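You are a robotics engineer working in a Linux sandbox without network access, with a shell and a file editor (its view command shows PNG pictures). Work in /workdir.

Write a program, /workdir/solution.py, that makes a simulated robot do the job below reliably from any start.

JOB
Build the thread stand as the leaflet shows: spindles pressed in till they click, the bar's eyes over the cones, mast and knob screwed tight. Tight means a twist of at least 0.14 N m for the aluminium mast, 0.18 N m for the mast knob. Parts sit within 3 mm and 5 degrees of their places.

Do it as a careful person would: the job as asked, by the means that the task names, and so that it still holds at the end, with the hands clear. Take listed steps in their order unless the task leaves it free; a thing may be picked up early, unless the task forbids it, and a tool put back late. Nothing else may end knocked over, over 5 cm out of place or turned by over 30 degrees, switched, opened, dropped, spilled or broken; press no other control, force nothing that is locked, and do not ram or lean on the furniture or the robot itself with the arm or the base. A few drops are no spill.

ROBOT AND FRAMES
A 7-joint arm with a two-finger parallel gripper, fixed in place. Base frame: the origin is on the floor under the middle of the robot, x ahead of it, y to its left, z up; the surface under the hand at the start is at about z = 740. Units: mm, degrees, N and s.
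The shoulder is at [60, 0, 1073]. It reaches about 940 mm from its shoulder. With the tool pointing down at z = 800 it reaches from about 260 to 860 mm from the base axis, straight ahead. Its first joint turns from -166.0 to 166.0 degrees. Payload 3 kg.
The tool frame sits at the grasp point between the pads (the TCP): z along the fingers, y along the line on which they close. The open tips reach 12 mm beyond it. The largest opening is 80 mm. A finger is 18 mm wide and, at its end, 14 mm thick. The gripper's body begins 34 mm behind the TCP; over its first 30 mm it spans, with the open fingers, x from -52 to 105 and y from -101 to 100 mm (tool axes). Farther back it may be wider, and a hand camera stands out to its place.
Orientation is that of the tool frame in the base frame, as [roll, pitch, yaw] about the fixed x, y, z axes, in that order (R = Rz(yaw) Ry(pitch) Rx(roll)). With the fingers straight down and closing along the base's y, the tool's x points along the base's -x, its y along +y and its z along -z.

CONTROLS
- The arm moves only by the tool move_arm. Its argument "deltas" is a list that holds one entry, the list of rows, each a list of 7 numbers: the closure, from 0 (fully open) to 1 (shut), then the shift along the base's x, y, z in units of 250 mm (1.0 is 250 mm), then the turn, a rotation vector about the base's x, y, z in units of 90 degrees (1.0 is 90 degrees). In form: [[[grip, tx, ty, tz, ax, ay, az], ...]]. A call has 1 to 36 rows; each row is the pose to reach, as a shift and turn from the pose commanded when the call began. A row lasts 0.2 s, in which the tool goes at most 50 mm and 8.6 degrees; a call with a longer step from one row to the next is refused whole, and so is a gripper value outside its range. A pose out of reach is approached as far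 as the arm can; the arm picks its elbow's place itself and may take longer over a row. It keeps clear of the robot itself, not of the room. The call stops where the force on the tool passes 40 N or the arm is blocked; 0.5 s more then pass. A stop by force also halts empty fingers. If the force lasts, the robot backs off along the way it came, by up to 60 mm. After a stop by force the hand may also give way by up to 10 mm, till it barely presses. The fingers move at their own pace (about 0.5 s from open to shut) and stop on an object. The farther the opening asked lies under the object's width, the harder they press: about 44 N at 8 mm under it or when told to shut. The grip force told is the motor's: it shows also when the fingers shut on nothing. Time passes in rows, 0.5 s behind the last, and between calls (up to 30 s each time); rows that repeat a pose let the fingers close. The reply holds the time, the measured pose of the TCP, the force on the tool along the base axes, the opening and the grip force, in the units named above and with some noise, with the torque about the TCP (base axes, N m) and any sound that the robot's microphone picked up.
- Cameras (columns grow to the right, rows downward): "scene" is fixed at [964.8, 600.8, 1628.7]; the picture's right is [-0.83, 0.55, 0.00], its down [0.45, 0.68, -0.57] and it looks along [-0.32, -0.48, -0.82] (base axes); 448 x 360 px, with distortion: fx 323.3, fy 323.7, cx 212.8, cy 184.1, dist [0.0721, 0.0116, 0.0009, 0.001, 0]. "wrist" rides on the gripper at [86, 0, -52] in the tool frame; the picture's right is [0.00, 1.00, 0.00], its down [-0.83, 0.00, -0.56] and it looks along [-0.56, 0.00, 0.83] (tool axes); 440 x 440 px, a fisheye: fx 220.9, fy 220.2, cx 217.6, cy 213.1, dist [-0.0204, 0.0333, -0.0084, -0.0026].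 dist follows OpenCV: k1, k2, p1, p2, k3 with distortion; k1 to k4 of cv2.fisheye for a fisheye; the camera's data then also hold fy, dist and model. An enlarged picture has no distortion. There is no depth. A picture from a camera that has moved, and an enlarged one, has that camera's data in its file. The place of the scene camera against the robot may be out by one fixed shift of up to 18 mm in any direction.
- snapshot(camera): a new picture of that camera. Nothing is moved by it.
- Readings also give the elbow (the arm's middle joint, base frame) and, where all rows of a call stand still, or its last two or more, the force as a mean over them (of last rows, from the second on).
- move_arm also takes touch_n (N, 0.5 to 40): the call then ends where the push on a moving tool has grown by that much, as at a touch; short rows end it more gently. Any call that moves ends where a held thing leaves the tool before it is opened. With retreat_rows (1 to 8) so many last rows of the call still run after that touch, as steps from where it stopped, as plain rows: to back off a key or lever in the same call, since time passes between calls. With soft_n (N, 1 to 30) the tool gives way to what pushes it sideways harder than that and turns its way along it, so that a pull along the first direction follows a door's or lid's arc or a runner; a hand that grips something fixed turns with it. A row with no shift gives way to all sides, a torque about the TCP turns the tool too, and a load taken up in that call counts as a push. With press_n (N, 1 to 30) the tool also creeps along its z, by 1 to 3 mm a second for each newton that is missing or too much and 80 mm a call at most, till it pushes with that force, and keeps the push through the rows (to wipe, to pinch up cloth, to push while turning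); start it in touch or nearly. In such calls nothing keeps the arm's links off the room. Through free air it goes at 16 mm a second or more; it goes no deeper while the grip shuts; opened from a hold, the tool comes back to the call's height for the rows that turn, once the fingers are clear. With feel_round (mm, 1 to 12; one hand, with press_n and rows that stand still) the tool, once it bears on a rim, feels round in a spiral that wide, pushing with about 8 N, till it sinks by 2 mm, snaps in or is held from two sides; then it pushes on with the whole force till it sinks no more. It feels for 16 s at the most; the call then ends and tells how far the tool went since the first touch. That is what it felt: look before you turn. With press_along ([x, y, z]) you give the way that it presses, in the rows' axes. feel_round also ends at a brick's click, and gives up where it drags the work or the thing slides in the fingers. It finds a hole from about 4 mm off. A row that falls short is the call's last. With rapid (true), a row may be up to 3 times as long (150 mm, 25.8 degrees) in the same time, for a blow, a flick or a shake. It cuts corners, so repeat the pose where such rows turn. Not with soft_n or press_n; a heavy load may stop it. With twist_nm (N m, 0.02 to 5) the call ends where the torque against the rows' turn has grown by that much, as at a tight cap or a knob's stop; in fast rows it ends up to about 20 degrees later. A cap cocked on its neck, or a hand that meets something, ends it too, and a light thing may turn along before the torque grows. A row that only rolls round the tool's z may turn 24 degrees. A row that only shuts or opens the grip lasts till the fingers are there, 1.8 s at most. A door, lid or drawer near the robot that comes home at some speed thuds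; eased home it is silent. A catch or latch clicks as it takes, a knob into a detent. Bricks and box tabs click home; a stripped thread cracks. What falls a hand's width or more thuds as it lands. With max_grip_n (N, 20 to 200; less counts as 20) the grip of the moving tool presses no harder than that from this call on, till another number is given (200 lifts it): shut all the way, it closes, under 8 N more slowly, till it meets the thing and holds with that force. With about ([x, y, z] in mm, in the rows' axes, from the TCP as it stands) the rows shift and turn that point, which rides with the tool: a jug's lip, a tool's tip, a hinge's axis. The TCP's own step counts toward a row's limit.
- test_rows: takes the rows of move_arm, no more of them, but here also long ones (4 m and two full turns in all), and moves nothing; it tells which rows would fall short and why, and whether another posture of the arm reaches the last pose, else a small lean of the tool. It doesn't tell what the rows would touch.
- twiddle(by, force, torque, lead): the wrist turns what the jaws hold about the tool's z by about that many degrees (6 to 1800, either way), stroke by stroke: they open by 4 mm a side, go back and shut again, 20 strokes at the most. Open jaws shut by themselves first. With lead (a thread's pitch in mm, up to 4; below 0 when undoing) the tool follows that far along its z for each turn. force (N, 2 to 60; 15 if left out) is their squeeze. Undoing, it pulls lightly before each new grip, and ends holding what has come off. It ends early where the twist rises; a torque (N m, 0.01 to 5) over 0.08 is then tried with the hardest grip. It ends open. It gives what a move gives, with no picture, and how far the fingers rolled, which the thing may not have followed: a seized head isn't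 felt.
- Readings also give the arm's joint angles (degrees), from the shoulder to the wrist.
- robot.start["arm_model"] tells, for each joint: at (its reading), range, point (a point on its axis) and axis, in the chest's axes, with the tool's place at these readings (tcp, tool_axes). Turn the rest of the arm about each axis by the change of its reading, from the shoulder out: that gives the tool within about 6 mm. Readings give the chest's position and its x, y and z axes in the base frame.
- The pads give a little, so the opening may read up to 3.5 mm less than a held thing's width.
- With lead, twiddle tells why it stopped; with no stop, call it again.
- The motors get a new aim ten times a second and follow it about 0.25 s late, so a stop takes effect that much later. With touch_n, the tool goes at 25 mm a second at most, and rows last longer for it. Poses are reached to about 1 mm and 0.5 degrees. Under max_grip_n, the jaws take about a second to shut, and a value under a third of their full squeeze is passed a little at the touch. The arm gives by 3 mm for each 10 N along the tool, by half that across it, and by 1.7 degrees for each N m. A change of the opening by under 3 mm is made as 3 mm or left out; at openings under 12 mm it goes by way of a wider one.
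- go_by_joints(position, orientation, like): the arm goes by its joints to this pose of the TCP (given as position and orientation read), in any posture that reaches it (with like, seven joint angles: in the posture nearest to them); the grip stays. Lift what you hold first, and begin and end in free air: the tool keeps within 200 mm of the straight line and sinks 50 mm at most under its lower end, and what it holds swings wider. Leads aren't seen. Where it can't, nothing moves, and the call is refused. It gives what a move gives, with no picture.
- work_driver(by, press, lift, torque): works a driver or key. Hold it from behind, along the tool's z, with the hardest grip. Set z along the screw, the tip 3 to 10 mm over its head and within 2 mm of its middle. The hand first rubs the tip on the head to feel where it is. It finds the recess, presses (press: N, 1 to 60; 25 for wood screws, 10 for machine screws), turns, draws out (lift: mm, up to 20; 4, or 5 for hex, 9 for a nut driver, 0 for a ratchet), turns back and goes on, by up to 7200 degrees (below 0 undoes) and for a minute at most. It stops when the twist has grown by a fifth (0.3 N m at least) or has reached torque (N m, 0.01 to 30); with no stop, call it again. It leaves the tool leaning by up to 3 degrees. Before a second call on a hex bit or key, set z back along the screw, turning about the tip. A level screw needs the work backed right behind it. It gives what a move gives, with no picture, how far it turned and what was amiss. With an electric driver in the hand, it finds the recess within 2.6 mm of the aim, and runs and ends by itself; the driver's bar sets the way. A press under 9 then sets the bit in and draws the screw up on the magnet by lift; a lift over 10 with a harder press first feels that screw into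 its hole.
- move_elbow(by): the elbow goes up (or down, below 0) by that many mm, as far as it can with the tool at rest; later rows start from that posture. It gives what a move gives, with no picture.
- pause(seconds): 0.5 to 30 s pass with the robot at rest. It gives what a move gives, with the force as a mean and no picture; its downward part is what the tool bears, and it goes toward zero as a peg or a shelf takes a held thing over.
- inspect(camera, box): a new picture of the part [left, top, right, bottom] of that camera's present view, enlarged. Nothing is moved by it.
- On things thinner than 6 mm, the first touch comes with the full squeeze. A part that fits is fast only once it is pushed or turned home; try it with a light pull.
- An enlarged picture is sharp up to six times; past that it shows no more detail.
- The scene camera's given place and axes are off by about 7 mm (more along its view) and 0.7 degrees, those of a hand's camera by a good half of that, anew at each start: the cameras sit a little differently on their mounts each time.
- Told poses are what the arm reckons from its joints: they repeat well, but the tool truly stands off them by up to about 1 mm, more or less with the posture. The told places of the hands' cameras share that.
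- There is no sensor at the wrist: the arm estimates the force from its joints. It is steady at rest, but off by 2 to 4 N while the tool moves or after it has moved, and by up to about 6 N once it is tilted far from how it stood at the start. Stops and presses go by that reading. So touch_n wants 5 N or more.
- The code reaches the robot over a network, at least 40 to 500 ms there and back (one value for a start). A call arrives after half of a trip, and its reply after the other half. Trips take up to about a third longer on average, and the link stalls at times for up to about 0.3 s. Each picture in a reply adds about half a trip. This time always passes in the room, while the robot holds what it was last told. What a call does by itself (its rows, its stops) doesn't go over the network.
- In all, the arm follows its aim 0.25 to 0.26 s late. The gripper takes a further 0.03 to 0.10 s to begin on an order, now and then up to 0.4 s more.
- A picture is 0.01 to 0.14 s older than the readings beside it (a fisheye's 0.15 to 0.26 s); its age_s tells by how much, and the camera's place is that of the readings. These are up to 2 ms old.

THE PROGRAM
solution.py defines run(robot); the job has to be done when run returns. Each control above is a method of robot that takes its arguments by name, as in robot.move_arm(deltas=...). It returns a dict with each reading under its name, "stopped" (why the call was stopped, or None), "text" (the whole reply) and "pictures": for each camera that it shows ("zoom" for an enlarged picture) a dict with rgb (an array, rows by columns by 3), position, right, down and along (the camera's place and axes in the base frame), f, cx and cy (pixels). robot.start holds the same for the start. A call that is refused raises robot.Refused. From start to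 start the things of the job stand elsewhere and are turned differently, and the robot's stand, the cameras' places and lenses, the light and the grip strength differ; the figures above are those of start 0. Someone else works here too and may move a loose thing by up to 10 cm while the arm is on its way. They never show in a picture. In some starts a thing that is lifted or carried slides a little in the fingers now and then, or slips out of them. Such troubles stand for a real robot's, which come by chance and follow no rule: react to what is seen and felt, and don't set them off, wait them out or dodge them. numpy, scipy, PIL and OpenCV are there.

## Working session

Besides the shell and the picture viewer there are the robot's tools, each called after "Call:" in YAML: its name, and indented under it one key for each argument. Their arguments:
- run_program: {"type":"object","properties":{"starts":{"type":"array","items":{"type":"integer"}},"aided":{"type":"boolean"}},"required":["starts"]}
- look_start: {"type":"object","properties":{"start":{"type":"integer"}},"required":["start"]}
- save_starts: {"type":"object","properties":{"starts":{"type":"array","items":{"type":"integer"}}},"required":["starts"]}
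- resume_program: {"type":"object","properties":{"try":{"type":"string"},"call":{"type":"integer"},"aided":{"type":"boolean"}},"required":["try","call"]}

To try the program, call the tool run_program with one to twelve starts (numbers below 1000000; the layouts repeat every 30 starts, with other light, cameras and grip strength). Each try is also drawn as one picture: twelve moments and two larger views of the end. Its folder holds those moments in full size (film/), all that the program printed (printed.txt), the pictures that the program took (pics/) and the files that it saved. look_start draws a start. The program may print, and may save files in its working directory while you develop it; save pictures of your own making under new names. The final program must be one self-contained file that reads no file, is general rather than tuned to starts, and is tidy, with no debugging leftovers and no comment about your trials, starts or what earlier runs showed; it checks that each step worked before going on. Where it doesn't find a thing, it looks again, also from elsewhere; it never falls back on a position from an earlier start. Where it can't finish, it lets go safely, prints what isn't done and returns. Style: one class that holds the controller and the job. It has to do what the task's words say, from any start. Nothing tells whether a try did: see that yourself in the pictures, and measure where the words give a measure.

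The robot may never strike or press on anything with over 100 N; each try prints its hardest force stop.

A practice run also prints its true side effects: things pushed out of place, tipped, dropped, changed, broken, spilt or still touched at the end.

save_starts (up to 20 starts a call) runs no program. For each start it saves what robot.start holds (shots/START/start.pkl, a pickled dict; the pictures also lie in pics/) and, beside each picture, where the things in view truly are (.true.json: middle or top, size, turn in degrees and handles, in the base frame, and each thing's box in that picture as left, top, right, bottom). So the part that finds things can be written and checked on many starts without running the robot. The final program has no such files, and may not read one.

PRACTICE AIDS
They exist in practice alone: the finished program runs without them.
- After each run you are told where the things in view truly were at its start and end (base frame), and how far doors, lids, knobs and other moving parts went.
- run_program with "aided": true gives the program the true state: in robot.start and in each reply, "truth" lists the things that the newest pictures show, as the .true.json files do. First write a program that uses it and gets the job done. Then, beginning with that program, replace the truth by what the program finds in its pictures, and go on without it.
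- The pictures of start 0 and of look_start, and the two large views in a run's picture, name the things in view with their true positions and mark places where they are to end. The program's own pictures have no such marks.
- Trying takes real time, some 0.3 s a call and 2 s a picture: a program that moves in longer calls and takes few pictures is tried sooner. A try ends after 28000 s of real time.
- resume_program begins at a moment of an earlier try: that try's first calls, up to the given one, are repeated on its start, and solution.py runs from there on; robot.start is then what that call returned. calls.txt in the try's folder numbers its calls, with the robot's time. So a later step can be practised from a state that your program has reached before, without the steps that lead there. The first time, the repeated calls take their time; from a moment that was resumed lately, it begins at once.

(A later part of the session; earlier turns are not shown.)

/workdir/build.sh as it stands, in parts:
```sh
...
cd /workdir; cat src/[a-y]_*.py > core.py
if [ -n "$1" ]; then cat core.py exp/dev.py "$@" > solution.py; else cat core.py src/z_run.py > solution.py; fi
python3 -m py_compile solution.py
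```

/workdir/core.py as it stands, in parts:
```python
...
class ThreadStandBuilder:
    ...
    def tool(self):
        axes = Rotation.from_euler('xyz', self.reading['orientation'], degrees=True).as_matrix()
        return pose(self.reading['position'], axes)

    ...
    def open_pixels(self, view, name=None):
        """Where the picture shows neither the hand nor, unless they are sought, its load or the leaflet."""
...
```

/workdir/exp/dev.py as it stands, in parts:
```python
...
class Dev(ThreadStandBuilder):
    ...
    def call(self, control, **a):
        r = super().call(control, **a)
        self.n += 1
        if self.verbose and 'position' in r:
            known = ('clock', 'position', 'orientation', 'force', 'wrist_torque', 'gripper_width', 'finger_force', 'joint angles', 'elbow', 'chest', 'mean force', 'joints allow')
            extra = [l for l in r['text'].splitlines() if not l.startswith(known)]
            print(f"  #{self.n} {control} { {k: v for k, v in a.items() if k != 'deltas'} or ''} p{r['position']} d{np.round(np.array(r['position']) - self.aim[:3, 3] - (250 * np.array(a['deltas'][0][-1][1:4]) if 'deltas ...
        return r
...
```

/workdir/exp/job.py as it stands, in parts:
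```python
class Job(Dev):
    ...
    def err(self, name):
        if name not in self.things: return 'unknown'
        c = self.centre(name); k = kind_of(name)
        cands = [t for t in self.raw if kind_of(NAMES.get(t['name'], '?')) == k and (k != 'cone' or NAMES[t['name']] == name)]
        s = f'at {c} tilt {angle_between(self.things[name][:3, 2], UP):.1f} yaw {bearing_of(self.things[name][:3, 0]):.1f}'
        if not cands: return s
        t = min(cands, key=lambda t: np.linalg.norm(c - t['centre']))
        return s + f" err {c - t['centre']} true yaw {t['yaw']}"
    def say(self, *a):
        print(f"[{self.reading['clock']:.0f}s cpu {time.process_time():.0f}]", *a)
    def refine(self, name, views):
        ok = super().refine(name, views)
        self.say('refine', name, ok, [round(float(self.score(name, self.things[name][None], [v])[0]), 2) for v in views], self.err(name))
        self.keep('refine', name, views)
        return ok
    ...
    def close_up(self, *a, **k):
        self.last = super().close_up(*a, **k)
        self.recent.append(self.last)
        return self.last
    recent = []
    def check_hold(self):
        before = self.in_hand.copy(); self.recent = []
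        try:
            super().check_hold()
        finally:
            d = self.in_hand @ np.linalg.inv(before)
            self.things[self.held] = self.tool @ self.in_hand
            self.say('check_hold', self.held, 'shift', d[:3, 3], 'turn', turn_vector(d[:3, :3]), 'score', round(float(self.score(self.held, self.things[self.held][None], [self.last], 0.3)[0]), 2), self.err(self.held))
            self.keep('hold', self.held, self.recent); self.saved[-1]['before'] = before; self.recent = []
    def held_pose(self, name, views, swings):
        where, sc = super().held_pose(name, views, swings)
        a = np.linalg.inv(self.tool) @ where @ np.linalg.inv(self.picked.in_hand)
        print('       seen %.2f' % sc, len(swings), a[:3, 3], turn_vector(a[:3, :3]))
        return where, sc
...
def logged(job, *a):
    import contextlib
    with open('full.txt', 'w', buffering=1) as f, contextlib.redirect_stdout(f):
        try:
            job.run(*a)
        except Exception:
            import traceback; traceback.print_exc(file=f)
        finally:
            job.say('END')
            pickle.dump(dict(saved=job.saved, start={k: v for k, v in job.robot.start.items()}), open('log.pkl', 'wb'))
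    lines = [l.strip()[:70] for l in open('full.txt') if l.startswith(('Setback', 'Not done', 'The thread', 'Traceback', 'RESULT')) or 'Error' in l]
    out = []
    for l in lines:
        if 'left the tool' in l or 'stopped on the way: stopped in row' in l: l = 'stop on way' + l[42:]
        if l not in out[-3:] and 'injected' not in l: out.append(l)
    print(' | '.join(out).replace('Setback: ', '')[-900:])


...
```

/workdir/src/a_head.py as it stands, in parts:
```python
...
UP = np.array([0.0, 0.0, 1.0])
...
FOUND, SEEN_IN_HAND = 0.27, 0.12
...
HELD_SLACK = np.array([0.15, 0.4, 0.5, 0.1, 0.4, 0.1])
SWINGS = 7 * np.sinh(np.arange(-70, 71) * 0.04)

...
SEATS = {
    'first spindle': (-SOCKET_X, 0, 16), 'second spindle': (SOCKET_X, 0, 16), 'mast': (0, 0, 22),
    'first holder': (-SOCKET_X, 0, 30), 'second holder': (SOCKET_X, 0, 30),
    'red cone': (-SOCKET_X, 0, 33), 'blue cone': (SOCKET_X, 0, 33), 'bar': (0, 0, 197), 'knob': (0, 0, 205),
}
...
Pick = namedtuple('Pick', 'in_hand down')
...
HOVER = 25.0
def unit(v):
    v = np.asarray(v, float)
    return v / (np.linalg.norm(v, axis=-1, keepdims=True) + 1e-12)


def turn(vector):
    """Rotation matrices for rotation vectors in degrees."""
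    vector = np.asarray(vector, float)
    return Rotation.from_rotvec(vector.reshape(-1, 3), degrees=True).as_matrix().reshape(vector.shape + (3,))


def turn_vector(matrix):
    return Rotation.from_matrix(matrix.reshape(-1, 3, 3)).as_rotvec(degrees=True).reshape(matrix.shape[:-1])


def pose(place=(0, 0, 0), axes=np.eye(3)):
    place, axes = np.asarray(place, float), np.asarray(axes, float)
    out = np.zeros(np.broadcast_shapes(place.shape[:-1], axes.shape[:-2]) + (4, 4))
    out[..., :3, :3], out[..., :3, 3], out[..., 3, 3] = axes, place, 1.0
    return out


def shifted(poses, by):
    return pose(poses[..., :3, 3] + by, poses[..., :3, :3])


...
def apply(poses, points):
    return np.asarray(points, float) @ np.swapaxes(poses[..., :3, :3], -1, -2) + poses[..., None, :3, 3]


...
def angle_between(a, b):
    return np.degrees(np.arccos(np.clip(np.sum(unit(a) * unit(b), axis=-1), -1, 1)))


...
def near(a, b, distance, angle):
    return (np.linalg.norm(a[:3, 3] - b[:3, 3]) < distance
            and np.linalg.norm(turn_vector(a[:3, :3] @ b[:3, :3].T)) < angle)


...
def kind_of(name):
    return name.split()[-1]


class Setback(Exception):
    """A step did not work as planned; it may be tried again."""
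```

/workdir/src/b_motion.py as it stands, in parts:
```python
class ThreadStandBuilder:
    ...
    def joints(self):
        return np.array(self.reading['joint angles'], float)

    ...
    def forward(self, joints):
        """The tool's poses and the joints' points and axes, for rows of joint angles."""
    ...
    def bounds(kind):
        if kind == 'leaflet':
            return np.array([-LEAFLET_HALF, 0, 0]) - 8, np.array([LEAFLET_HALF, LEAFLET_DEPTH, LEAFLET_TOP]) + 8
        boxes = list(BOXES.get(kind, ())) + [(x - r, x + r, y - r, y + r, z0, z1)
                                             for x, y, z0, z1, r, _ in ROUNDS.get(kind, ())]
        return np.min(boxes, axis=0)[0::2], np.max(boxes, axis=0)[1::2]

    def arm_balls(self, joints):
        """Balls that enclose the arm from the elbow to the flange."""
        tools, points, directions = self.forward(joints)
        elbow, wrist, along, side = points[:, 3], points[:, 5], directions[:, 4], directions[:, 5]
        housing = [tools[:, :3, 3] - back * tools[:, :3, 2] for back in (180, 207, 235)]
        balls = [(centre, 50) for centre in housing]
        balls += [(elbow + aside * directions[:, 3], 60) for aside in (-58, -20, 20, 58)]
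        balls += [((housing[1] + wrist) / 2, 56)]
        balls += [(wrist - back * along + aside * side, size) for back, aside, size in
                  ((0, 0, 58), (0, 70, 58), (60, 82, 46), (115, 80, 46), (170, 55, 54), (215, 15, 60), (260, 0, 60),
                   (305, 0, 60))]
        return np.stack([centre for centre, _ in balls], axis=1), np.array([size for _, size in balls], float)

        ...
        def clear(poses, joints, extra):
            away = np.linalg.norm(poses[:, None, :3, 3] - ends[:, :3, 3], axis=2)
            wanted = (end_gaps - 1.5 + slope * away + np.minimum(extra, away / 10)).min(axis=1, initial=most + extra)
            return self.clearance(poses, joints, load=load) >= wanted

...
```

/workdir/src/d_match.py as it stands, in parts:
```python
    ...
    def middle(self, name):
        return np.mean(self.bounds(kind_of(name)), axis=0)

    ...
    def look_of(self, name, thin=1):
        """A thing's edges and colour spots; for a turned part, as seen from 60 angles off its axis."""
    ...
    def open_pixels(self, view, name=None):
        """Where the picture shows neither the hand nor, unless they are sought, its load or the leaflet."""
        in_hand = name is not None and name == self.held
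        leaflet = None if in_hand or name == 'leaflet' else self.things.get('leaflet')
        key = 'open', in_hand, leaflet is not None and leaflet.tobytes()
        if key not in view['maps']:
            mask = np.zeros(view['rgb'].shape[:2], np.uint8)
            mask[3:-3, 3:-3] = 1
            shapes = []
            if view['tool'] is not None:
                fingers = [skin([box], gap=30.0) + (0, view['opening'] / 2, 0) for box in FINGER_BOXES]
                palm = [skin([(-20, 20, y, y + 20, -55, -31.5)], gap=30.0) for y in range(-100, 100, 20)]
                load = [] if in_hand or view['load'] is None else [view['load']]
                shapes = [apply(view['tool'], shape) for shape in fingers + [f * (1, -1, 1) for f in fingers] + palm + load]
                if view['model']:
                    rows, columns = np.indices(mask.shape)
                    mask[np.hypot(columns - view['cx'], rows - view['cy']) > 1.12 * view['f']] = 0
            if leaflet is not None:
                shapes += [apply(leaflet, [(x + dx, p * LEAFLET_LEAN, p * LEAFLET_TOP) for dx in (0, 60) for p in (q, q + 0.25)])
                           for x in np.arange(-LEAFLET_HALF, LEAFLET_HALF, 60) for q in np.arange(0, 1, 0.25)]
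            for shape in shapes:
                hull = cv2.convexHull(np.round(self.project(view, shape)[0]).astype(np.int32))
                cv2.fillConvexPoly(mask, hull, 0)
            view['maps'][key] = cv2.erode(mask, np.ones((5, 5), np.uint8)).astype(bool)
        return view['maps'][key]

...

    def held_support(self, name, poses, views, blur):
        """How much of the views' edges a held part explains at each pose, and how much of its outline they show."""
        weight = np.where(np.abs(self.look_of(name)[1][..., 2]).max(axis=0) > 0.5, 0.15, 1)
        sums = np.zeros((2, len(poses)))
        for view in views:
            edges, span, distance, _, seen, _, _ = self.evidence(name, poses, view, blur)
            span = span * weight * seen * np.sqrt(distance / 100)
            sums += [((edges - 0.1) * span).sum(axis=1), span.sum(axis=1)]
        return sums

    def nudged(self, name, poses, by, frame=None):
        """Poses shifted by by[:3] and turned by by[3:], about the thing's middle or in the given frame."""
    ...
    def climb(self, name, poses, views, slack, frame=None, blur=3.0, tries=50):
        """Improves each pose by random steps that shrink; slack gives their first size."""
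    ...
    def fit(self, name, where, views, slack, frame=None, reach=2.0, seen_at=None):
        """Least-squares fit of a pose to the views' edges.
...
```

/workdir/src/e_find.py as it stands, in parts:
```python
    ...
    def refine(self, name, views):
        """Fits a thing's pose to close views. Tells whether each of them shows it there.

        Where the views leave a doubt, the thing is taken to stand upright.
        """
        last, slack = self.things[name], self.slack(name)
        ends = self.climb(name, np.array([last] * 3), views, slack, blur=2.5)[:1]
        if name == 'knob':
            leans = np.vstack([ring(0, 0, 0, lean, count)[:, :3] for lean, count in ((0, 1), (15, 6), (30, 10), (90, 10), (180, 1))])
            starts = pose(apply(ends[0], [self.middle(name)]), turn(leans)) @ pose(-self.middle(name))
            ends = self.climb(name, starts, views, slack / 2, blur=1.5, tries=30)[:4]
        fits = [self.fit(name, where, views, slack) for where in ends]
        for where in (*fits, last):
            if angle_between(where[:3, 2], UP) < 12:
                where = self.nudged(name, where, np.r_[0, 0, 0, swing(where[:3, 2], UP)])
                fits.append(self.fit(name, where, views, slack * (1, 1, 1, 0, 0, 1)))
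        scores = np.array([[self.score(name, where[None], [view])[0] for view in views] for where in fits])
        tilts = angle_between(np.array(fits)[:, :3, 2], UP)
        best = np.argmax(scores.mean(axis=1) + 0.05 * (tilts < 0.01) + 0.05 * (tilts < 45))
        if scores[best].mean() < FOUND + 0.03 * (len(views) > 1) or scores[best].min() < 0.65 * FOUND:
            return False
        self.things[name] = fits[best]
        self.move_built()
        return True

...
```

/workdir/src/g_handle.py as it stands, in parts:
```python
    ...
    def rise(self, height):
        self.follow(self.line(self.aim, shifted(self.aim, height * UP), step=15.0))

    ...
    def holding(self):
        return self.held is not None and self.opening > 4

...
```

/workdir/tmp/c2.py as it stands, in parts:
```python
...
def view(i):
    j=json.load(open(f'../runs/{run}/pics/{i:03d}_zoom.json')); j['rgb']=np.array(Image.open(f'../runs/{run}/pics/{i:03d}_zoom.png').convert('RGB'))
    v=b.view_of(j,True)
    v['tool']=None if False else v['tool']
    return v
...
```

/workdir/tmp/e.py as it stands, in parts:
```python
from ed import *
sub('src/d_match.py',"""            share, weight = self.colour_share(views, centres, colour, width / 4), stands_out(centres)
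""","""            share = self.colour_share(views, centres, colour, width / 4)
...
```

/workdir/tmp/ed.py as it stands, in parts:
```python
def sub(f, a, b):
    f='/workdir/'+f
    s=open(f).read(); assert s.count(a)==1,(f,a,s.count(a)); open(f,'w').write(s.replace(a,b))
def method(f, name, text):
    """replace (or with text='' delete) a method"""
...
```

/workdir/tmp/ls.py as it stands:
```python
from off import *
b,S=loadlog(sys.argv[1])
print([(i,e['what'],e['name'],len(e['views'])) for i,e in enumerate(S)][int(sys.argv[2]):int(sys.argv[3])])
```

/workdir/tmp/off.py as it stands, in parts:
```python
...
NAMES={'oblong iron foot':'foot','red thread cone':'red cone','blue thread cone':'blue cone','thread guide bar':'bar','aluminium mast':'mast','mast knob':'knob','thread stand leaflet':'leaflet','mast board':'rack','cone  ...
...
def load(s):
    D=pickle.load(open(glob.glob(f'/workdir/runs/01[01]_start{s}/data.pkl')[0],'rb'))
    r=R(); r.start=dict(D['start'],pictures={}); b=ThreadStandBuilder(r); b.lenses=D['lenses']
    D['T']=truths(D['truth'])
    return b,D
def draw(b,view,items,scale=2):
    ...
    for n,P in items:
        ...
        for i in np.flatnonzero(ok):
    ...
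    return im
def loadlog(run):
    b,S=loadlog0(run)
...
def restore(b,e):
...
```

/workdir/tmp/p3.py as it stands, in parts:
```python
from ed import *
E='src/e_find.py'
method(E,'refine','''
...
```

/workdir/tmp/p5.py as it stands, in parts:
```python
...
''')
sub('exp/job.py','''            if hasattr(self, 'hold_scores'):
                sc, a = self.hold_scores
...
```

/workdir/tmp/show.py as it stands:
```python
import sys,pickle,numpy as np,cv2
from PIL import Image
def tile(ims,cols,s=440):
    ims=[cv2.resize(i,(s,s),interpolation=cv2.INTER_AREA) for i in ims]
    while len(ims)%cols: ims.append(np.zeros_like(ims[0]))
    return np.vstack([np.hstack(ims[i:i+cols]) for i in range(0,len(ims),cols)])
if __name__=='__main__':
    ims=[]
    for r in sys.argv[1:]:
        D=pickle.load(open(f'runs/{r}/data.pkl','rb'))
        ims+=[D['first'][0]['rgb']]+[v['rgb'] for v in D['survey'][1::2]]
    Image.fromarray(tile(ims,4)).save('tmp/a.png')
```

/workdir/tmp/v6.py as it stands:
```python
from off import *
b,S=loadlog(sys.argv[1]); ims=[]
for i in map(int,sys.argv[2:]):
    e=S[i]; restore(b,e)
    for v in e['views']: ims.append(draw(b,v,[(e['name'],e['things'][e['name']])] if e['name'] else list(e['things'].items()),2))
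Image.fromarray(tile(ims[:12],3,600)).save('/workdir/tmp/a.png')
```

View /workdir/tmp/a.png

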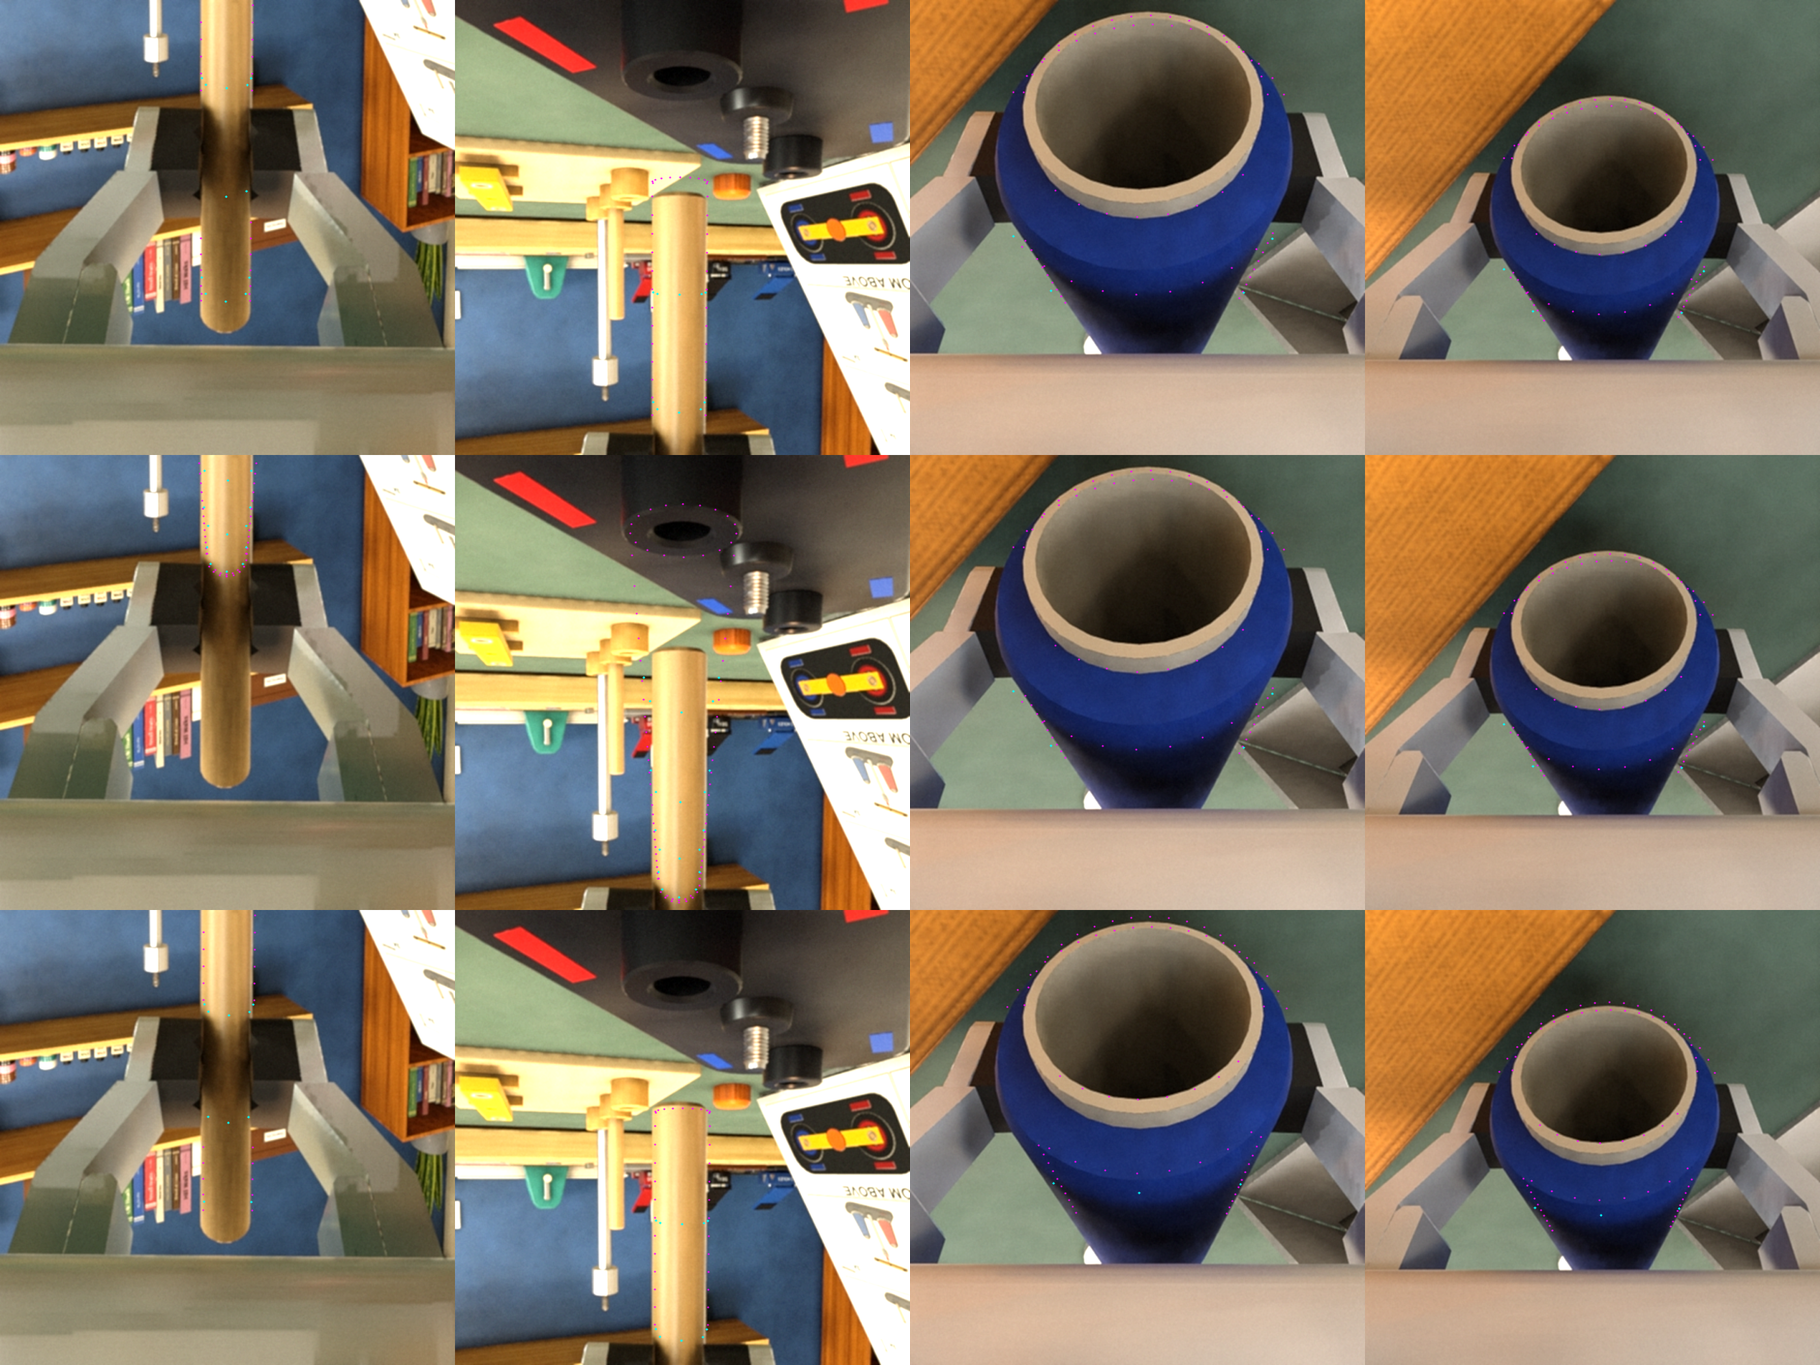

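```bash
cd /workdir/tmp && cat > m1.py <<'E'
from off import *
H=pickle.load(open('holds2.pkl','rb')); b,_=loadlog('021_start10'); ims=[]
for run,i,e in H:
    if (run,i) in (('021_start10',16),('021_start11',10),('021_start11',17),('021_start11',101),('020_start6',26),('020_start2',6)):
        restore(b,e); v=e['views'][0]; im=draw(b,v,[(e['name'],b.tool@e['before'])],1); m=b.open_pixels(v,e['name']); im[~m]=im[~m]*0.6+np.array([60,0,0]); ims.append(im); print(e['error'])
Image.fromarray(tile(ims,3,560)).save('a.png')
E
python3 m1.py
```

```text
[-1.43 -0.04  0.74 -0.18  0.42 -0.31]
[ 3.39  3.15 -6.32 -0.16 -0.09 -0.03]
[ 1.83  4.3  -3.85 -0.1   0.02 -0.26]
[ 1.29 -0.65 -3.64  0.31  0.21 -0.2 ]
[ 1.29 -0.65 -3.64  0.31  0.21 -0.2 ]
[ 1.29 -0.65 -3.64  0.31  0.21 -0.2 ]
```

View /workdir/tmp/a.png

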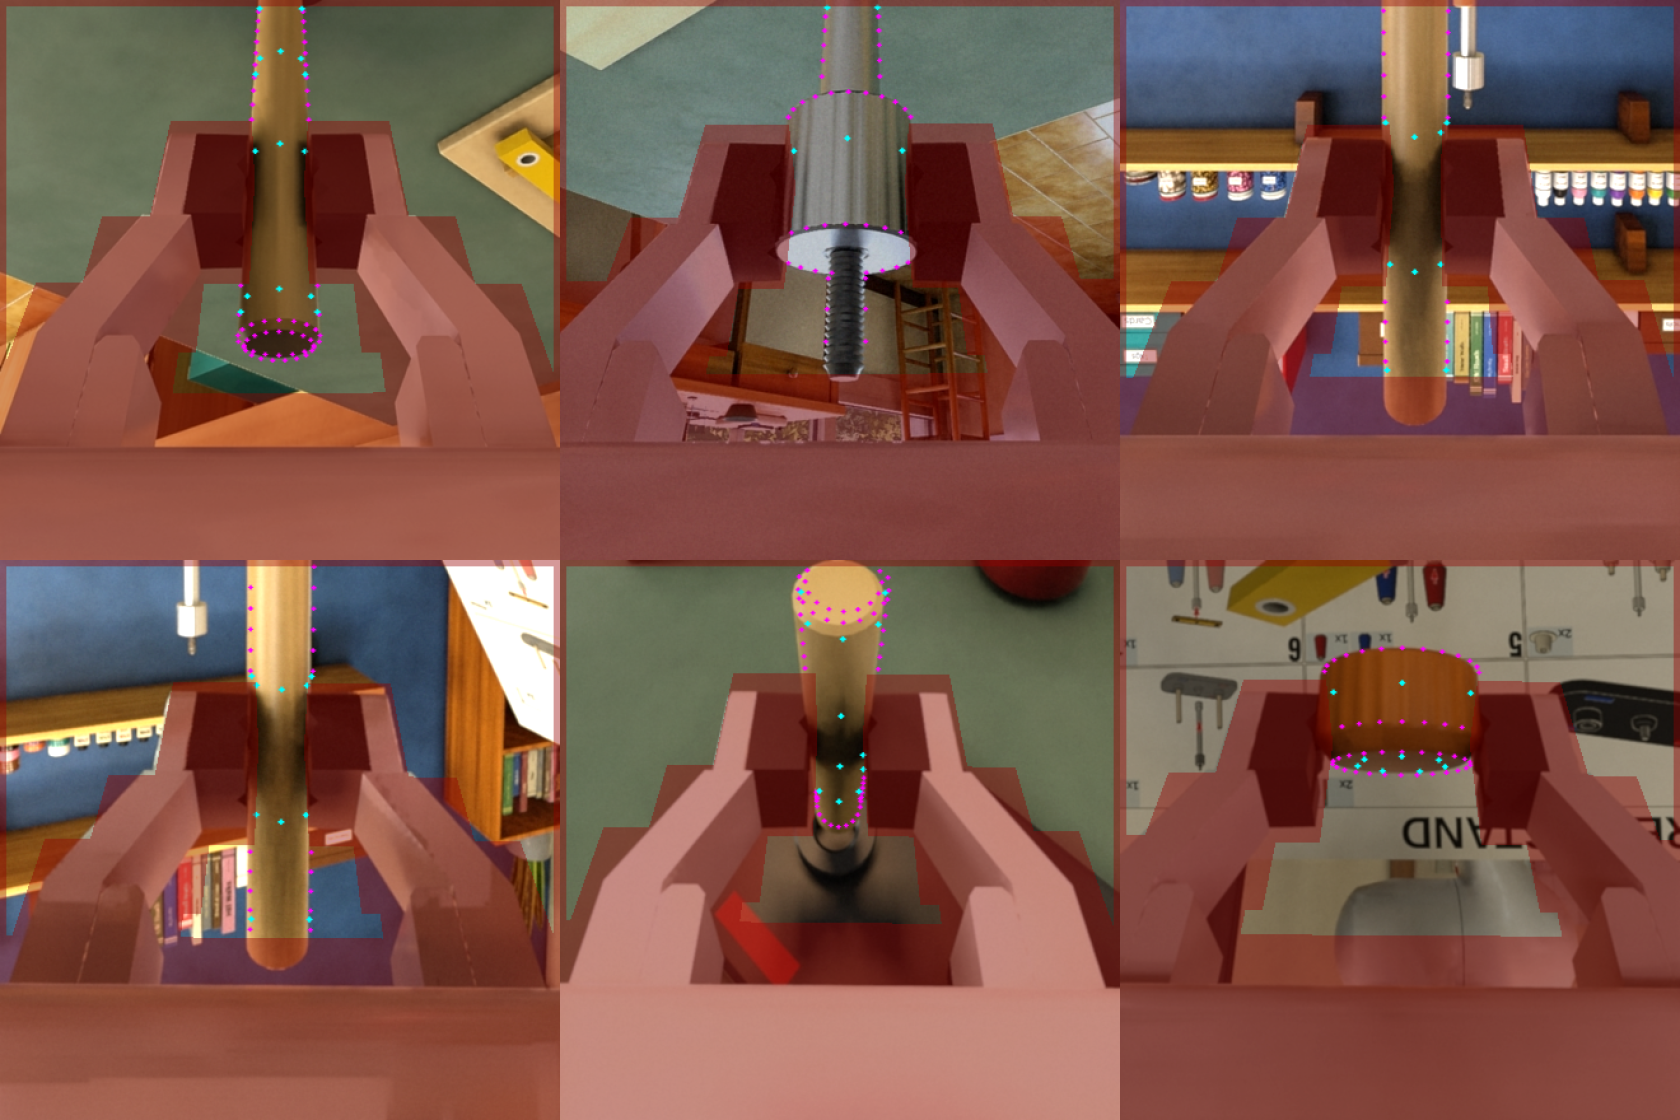

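```bash
cd /workdir/tmp && python3 ls.py 021_start11 30 60; grep -n "refine mast" ../runs/021_start11/full.txt | cut -c1-170
```

```text
[(30, 'refine', 'second spindle', 1), (31, 'refine', 'second spindle', 2), (32, 'refine', 'mast', 1), (33, 'refine', 'mast', 2), (34, 'survey', None, 3), (35, 'refine', 'mast', 1), (36, 'refine', 'mast', 2), (37, 'refine', 'mast', 1), (38, 'refine', 'mast', 2), (39, 'refine', 'mast', 3), (40, 'refine', 'mast', 1), (41, 'refine', 'mast', 2), (42, 'refine', 'mast', 3), (43, 'refine', 'mast', 1), (44, 'refine', 'mast', 2), (45, 'refine', 'mast', 3), (46, 'survey', None, 3), (47, 'refine', 'mast', 1), (48, 'refine', 'mast', 1), (49, 'refine', 'mast', 2), (50, 'refine', 'mast', 3), (51, 'refine', 'foot', 1), (52, 'hold', 'mast', 2), (53, 'refine', 'mast', 1), (54, 'refine', 'mast', 2), (55, 'refine', 'first holder', 1), (56, 'refine', 'first holder', 2), (57, 'refine', 'first holder', 3), (58, 'survey', None, 3), (59, 'refine', 'first holder', 1)]
311:[486s cpu 115] refine mast True [0.47] at [274.48 656.11 835.86] tilt 0.0 yaw 137.5 err [-6.52  2.11 -8.14] true yaw 138.0
314:[491s cpu 115] refine mast False [0.47, 0.16] at [274.48 656.11 835.86] tilt 0.0 yaw 137.5 err [-6.52  2.11 -8.14] true yaw 138.0
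338:[520s cpu 123] refine mast True [0.41] at [361.57 488.07 746.63] tilt 83.6 yaw -167.9 err [  80.57 -165.93  -97.37] true yaw 138.0
342:[527s cpu 124] refine mast True [0.41, 0.29] at [361.67 488.09 746.61] tilt 86.0 yaw -166.4 err [  80.67 -165.91  -97.39] true yaw 138.0
348:[545s cpu 138] refine mast True [0.46] at [362.56 483.98 752.49] tilt 82.8 yaw -165.6 err [  81.56 -170.02  -91.51] true yaw 138.0
351:[551s cpu 139] refine mast True [0.22, 0.48] at [361.08 488.37 748.58] tilt 77.4 yaw -162.7 err [  80.08 -165.63  -95.42] true yaw 138.0
356:[565s cpu 148] refine mast True [0.24, 0.35, 0.45] at [364.41 489.39 749.99] tilt 80.0 yaw -160.8 err [  83.41 -164.61  -94.01] true yaw 138.0
365:[578s cpu 148] refine mast True [0.47] at [362.33 487.45 747.43] tilt 57.2 yaw -161.4 err [  81.33 -166.55  -96.57] true yaw 138.0
368:[584s cpu 149] refine mast True [0.49, 0.2] at [359.88 487.38 745.9 ] tilt 69.0 yaw -163.5 err [  78.88 -166.62  -98.1 ] true yaw 138.0
375:[604s cpu 158] refine mast True [0.4, 0.23, 0.38] at [362.2  487.95 745.9 ] tilt 83.8 yaw -160.4 err [  81.2  -166.05  -98.1 ] true yaw 138.0
381:[609s cpu 158] refine mast True [0.48] at [362.36 487.11 751.81] tilt 75.7 yaw -164.9 err [  81.36 -166.89  -92.19] true yaw 138.0
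384:[614s cpu 159] refine mast True [0.51, 0.21] at [357.58 487.46 742.69] tilt 71.9 yaw -165.4 err [  76.58 -166.54 -101.31] true yaw 138.0
390:[629s cpu 167] refine mast True [0.49, 0.21, 0.31] at [358.95 487.52 744.29] tilt 75.2 yaw -164.9 err [  77.95 -166.48  -99.71] true yaw 138.0
432:[702s cpu 197] refine mast False [0.13] at [360.75 478.41 760.97] tilt 94.2 yaw 162.5 err [  79.75 -175.59  -83.03] true yaw 138.0
435:[706s cpu 198] refine mast True [0.57] at [281.03 654.12 842.64] tilt 1.0 yaw 137.5 err [ 0.03  0.12 -1.36] true yaw 138.0
438:[711s cpu 199] refine mast True [0.52, 0.43] at [281.13 654.37 844.09] tilt 0.0 yaw 137.5 err [0.13 0.37 0.09] true yaw 138.0
444:[718s cpu 200] refine mast True [0.52, 0.42, 0.38] at [281.25 654.53 844.19] tilt 0.0 yaw 137.5 err [0.25 0.53 0.19] true yaw 138.0
474:[855s cpu 201] refine mast True [0.44] at [492.65 445.82 859.42] tilt 0.0 yaw 179.6 err [-0.35 -0.18  1.42] true yaw 105.0
477:[860s cpu 202] refine mast True [0.44, 0.4] at [493.58 445.53 858.5 ] tilt 0.0 yaw 179.6 err [ 0.58 -0.47  0.5 ] true yaw 105.0
```

```bash
cd /workdir/tmp && python3 v6.py 021_start11 33 49; grep -n "survey mast" ../runs/021_start11/full.txt | head -3| cut -c1-170; cat r1.py
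```

```text
26:[23s cpu 13] survey mast at [283.69 653.3  837.88] tilt 0.0 yaw 137.2 err [ 2.69 -0.7  -6.12] true yaw 138.0
96:[124s cpu 28] survey mast at [281.83 654.16 844.  ] tilt 0.0 yaw 137.5 err [0.83 0.16 0.  ] true yaw 138.0
164:[237s cpu 44] survey mast at [281.83 654.16 844.  ] tilt 0.0 yaw 137.5 err [0.83 0.16 0.  ] true yaw 138.0
from off import *
def truth_of(e,c):
    k=kind_of(e['name']); cs=[t for t in e['truth'] if kind_of(NAMES.get(t['name'],'?'))==k]
    return np.array(min(cs,key=lambda t:np.linalg.norm(c-t['centre']))['centre']) if cs else c+99
for run in sys.argv[1:]:
    b,S=loadlog(run); errs=[]; t0=time.time()
    for i,e in enumerate(S[:75]):
        if e['what']!='refine' or len(e['views'])<2: continue
        n=e['name']; restore(b,e); old=b.centre(n); oldt=angle_between(b.things[n][:3,2],UP)
        if n not in S[i-1]['things']: continue
        b.things[n]=S[i-1]['things'][n]
        ok=b.refine(n,e['views']); c=b.centre(n); t=truth_of(e,c); tilt=angle_between(b.things[n][:3,2],UP)
        errs.append((np.linalg.norm(c-t),np.linalg.norm(old-t)))
        if not ok or errs[-1][0]>1.5 or tilt>0.1 or oldt>0.1 or b.fit_scores.min(1).max()<0.36: print(run,i,n,len(e['views']),ok,'err',(c-t).round(1),'tilt %.1f'%tilt,'| old',(old-t).round(1),'%.1f'%oldt,b.fit_scores.round(2).tolist(),flush=True)
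        for v in e['views']: v['maps'].clear()
    print(run,'median new/old',np.median(errs,0),'time each %.1f'%((time.time()-t0)/len(errs)))
```

View /workdir/tmp/a.png

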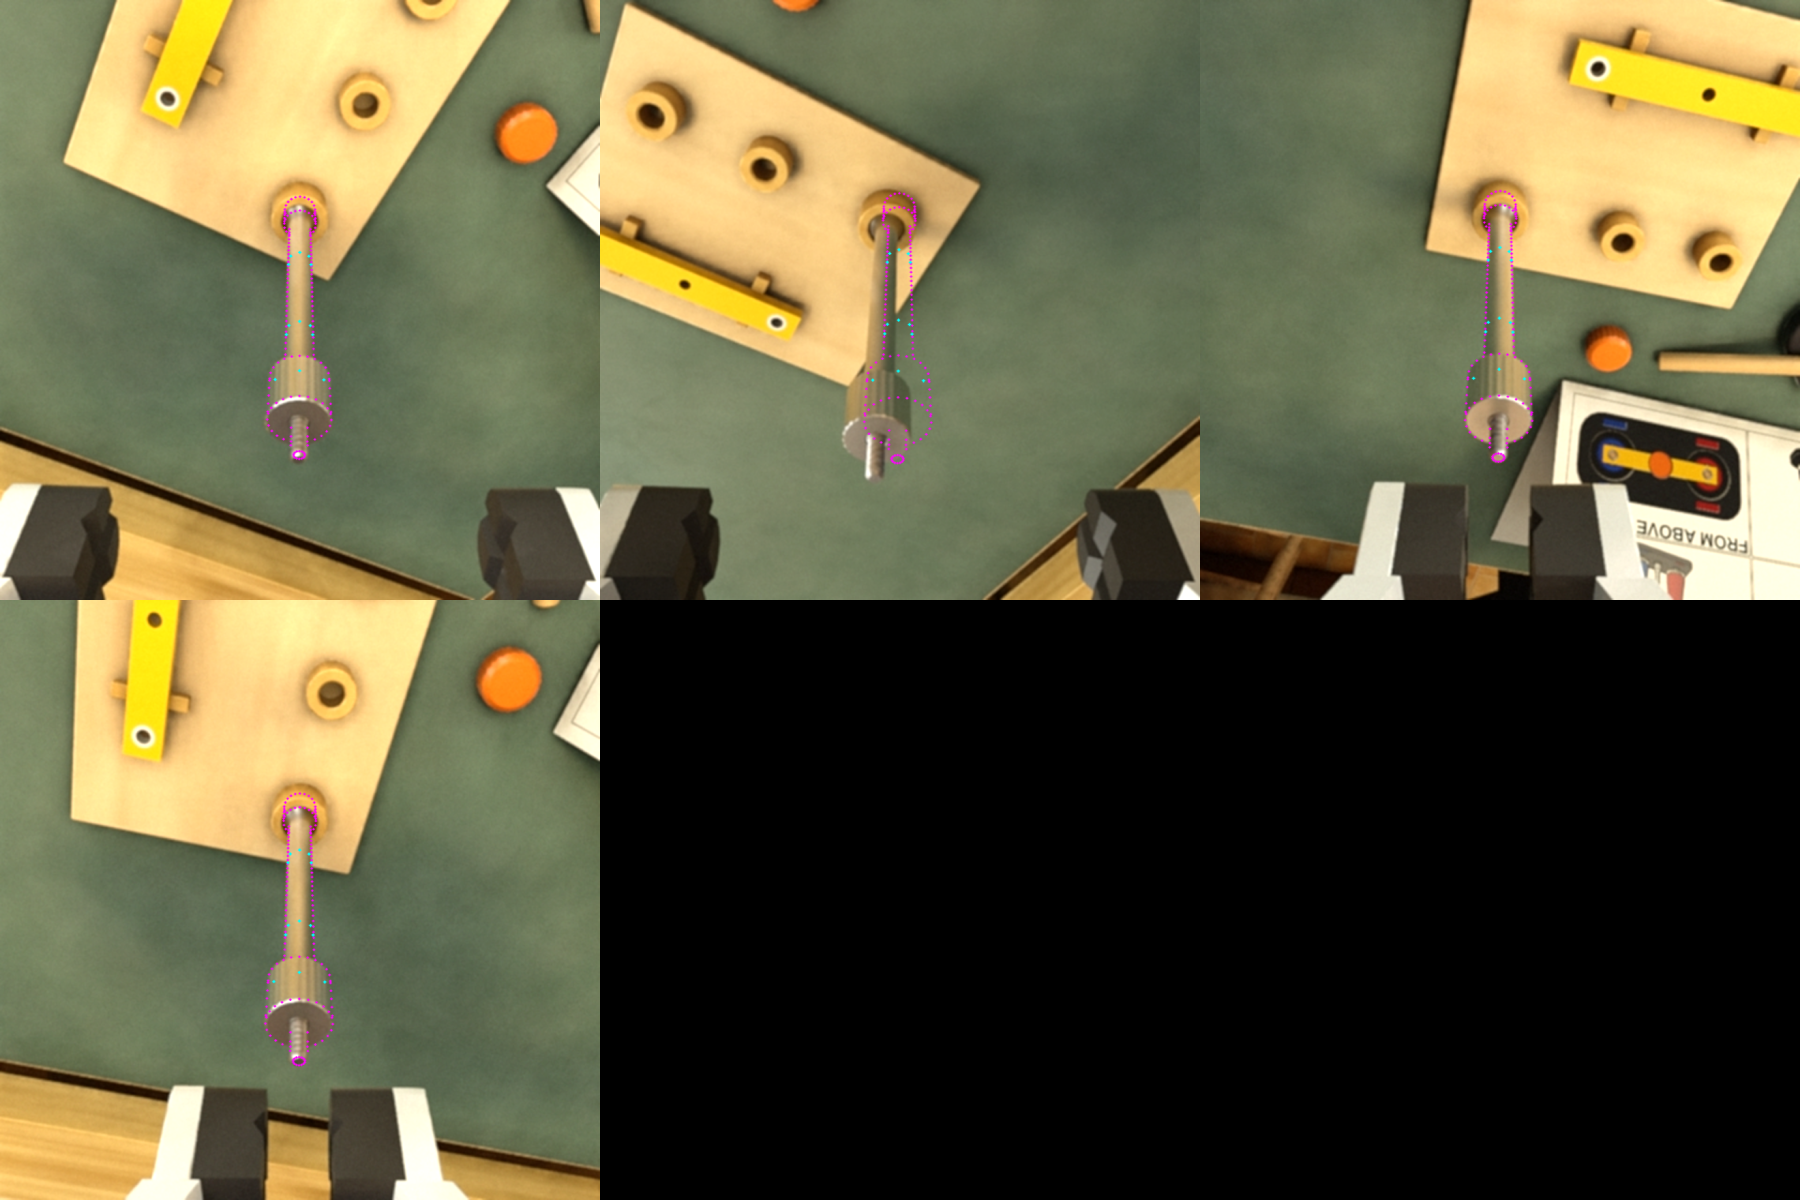

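```bash
cd /workdir/tmp && cat > p1.py <<'E'
from ed import *
sub('src/d_match.py','-55, -31.5)], gap=30.0)','-55, -35.5)], gap=30.0)')
method('src/d_match.py','held_support','''
    def held_support(self, name, in_hands, looks, blur):
        """For a part at each pose in the hand: the support for its rings and for its flanks, and how much of each shows.

        Each look is a list of like views from different places; an edge counts as far as all of them show it.
        """
        flank = np.abs(self.look_of(name)[1][..., 2]).max(axis=0) > 0.5
        sums = 0
        for views in looks:
            evidence = [self.evidence(name, view['tool'] @ in_hands, view, blur) for view in views]
            _, span, distance, _, seen, _, _ = evidence[-1]
            span = span * seen * np.sqrt(distance / 100)
            edges = np.min([edges for edges, *_ in evidence], axis=0)
            sums = sums + np.array([(edges - 0.1) * span, span]) @ np.c_[~flank, flank]
        return sums
''')
method('src/g_handle.py','held_pose','''
    def held_pose(self, name, looks, swings):
        """Where a part shows in the hand, and its score. It may have slid along the pads or turned between them."""
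        tool, pads, views = self.tool, pose((0, 0, 3)), [views[-1] for views in looks]

        def fitted(in_hand, slack, reach):
            return np.linalg.inv(tool) @ self.fit(name, tool @ in_hand, views, slack, tool @ pads, reach)

        def merits(in_hands, blur):
            support, length = self.held_support(name, in_hands, looks, blur)
            return support @ FLANK_WEIGHT / outline, 0.5 * support[:, 1] / (length[:, 1] + 0.05)
        roll = 10.0 if abs(self.picked.in_hand[2, 1]) > 0.05 else 0.2
        gripped = fitted(self.picked.in_hand, np.array([0, 0.8, 0, roll, 0, 0]), 2.0)
        downs = unit(np.array([-tool[2, :3], self.picked.down]) * (1, 0, 1))
        downs = downs[:1 + (angle_between(*downs) > 20)]
        down, slides, swings = (grid.ravel() for grid in np.meshgrid(range(len(downs)), SLIDES, swings))
        poses = self.nudged(name, gripped, np.c_[slides[:, None] * downs[down], np.outer(swings, (0, 1, 0))], pads)
        doubt = 0.005 * np.log1p(np.abs(slides)) + 0.01 * np.log1p(np.abs(swings)) + 0.04 * (swings != 0)
        outline = (self.held_support(name, poses[swings == 0], looks, 0.7)[1] @ FLANK_WEIGHT).max()
        merit = np.concatenate([sum(merits(some, 0.7)) for some in np.array_split(poses, 9)]) - doubt
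        bests = list({np.argmax(merit - (np.abs(swings) > limit)) for limit in (0, 5, 20, 90)})
        fits = np.array([fitted(poses[best], HELD_SLACK, 1.5) for best in bests])
        scores, flanks = merits(fits, 0.5)
        best = np.argmax(scores + flanks - doubt[bests])
        return fits[best], scores[best] - doubt[bests[best]]
''')
method('src/g_handle.py','check_hold','''
    def look_at_load(self):
        if not self.holding():
            raise Setback(f'the {self.held} has slipped out')
        views = [self.close_up(self.tool[:3, 3], 80)]
        if np.ptp(self.bounds(kind_of(self.held)), axis=0).max() > 60:
            views.append(self.close_up(apply(self.things[self.held], [(0, 0, 10)])[0], 220 if self.held == 'bar' else 90))
        return views

    def check_hold(self):
        """Looks at the held part, and takes note if it has shifted in the fingers.

        A part that hangs in balance and has touched nothing is expected to slide at most, not to turn. What seems
        to be a shift is looked at again from higher up, where the background is another.
        """
        name, looks = self.held, [[view] for view in self.look_at_load()]
        lever = np.cross(apply(self.picked.in_hand, [self.middle(name)])[0] - (0, 0, 3), self.picked.down)[1]
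        steady = abs(lever) < 8 and angle_between(-self.tool[2, :3], self.picked.down) < 20 and not self.misses
        in_hand, score = self.held_pose(name, looks, [0.0] if steady else SWINGS)
        if score > SEEN_IN_HAND and near(in_hand, self.in_hand, 1.3, 2):
            return
        self.rise(HOVER)
        looks = [views + [view] for views, view in zip(looks, self.look_at_load())]
        for swings in ([0.0], SWINGS)[not steady:]:
            in_hand, score = self.held_pose(name, looks, swings)
            if score > SEEN_IN_HAND:
                if not near(in_hand, self.in_hand, 1.3, 2):
                    self.in_hand = in_hand
                return
''')
sub('src/a_head.py','SWINGS = 7','FLANK_WEIGHT = np.array([1, 0.15])\nSLIDES = np.arange(-7.5, 26, 0.75)\nSWINGS = 7')
sub('src/b_motion.py',"""        balls += [(elbow + aside * directions[:, 3], 60) for aside in (-58, -20, 20, 58)]
""","""        balls += [(elbow + aside * directions[:, 3], 78) for aside in (-58, 0, 58)]
        balls += [(points[:, 1] + out * directions[:, 2], 80) for out in (150, 210, 270)]
""")
sub('src/b_motion.py','from the elbow to the flange','from the shoulder to the flange')
sub('src/e_find.py','''    def refine(self, name, views):''','''    def lookalikes(self, name, views):
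        """Poses that a first look at a part may confuse with its last one, the likeliest first.

        It may be nearer or farther; one that lies flat may be shifted along itself or turned end for end.
        """
        last, centre, size = self.things[name], self.centre(name), np.ptp(self.bounds(kind_of(name)), axis=0)
        if name not in SEATS or len(views) > 2:
            return np.array([last])
        along, ray = last[:3, size.argmax()], unit(centre - views[0]['eye'])
        flat = size.max() > 60 and abs(along[2]) < 0.5
        flipped = pose(centre, turn(180 * unit(UP - along[2] * along))) @ shifted(last, -centre)
        poses = np.array([shifted(end, depth * ray + slide * along) for end in (last, flipped)[:1 + flat]
                          for depth in (np.arange(-15, 16, 3) if len(views) > 1 else [0])
                          for slide in (np.arange(-40, 41, 4) if flat else [0])])
        return poses[np.argsort(-self.score(name, poses, views, 2.0))]

    def refine(self, name, views):''')
sub('src/e_find.py','''        ends = self.climb(name, np.array([last] * 3), views, slack, blur=2.5)[:1]
''','''        ends = self.climb(name, np.array([last, last, *self.lookalikes(name, views)[:3]]), views, slack, blur=2.5)[:1]
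''')
sub('exp/job.py',"""    def held_pose(self, name, views, swings):
        where, sc = super().held_pose(name, views, swings)
        a = np.linalg.inv(self.tool) @ where @ np.linalg.inv(self.picked.in_hand)
        print('       seen %.2f' % sc, len(swings),""","""    def held_pose(self, name, views, swings):
        where, sc = super().held_pose(name, views, swings)
        a = where @ np.linalg.inv(self.picked.in_hand)
        print('       seen %.2f' % sc, len(views[0]), len(swings),""")
sub('exp/job.py',"self.recent.append(self.last)","self.recent = self.recent[-3:] + [self.last]")
sub('exp/job.py',"job.say('END')","import resource; job.say('END', resource.getrusage(0).ru_maxrss // 1024, 'MB')")
sub('exp/dev.py',"g{r['finger_force']}\"","g{r['finger_force']} q{np.round(r['joint angles']).astype(int)}\"")
E
python3 p1.py && cd .. && ./build.sh && cd tmp && cat > h6.py <<'E'
from off import *
H=pickle.load(open('holds2.pkl','rb')); b,_=loadlog('021_start10')
print(b.forward(b.joints[None])[1][0],b.forward(b.joints[None])[2][0])
for run,i,e in H:
    restore(b,e); n=e['name']
    pk=e.get('picked') or (e['before'],np.array([0,0,1.]))
    b.picked=Pick(*pk); looks=[[v] for v in e['views']]; out=[]
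    ts=[np.array(t['centre']) for t in e['truth'] if kind_of(NAMES.get(t['name'],'?'))==kind_of(n)]
    flag=False
    for sw in ([0.],SWINGS):
        w,s=b.held_pose(n,looks,sw); c=apply(b.tool@w,[b.middle(n)])[0]; err=min((c-t for t in ts),key=np.linalg.norm); d=w@np.linalg.inv(b.picked.in_hand)
        out.append(f'| s{s:.2f} {d[:3,3].round(1)} {turn_vector(d[:3,:3])[1]:.1f} err {err.round(1)}'); flag|=np.linalg.norm(err)>2 or s<0.2 or abs(turn_vector(d[:3,:3])[1])>2
    if flag: print(run,i,n,'tilt %.0f'%angle_between(pk[0][:3,2],-UP),*out,flush=True)
    for v in e['views']: v['maps'].clear()
E
time python3 h6.py
```

```text
[[  59.9     0.   1073.1 ]
 [  59.9     0.   1073.1 ]
 [  14.02  185.45 1324.83]
 [  63.93  137.29 1369.36]
 [ 271.06 -187.81 1293.94]
 [ 271.06 -187.81 1293.94]
 [ 313.66 -265.   1187.18]] [[ 0.    0.    1.  ]
 [ 0.97  0.24  0.  ]
 [-0.15  0.59  0.8 ]
 [ 0.78  0.56 -0.27]
 [ 0.45 -0.81 -0.39]
 [ 0.88  0.48  0.  ]
 [ 0.   -0.   -1.  ]]
015_start0 58 knob tilt 0 | s0.36 [-0.1 -0.3 -0.1] 0.4 err [ 0.3 -0.9 -0.1] | s0.38 [-0.2 -0.2 -0. ] 2.7 err [ 0.3 -0.7 -0.2]
015_start1 59 knob tilt 0 | s0.40 [-0.1 -0.6  0. ] 0.4 err [ 0.4 -0.2 -0.5] | s0.42 [-0.2 -0.5  0.1] 2.6 err [ 0.2 -0.  -0.5]
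015_start2 6 first spindle tilt 0 | s0.30 [ 0.  -0.5 -0.1] 0.6 err [0.7 2.8 0.7] | s0.34 [-0.2 -0.4  0.7] 4.2 err [0.6 0.9 0. ]
016_start19 64 knob tilt 0 | s0.30 [-0.1 -0.3 -1. ] 0.3 err [-0.5 -0.2  0.6] | s0.33 [-0.2 -0.2 -0.8] 2.9 err [-0.7 -0.1  0.4]
020_start2 58 knob tilt 0 | s0.39 [-0.1 -0.2  0.6] 0.3 err [-0.   0.1  0.4] | s0.42 [-0.2 -0.2  0.9] 2.6 err [-0.1  0.1  0.1]
020_start4 23 first holder tilt 12 | s0.30 [ 0.  -0.1 -0.1] -0.4 err [-0.2  2.   0.3] | s0.30 [ 0.  -0.1 -0.1] -0.4 err [-0.2  2.   0.3]
020_start4 51 blue cone tilt 90 | s0.11 [ 0.  -0.  -1.2] -0.3 err [-2.8 -1.1 -1.6] | s0.11 [ 0.  -0.  -1.2] -0.3 err [-2.8 -1.1 -1.6]
020_start6 5 blue cone tilt 115 | s0.33 [-0.2 -0.9  0.8] 0.2 err [ 1.6 -0.3 -0.7] | s0.26 [-0.7 -0.6  1.4] 5.0 err [ 1.8 -0.2  1.6]
020_start6 63 bar tilt 25 | s0.08 [3.1 0.2 7.2] -0.1 err [ 2.1 -0.5 -8.8] | s0.17 [ 0.4 -0.   0.7] -1.1 err [ 1.3  0.  -1. ]
021_start10 5 blue cone tilt 90 | s0.31 [-0.1 -0.4 -1.7] 0.3 err [-0.2 -0.4  1.1] | s0.34 [ 0.   0.  -1.7] 2.9 err [-0.8 -0.1  0.2]
real	1m44.044s
user	1m40.429s
sys	0m3.191s
```

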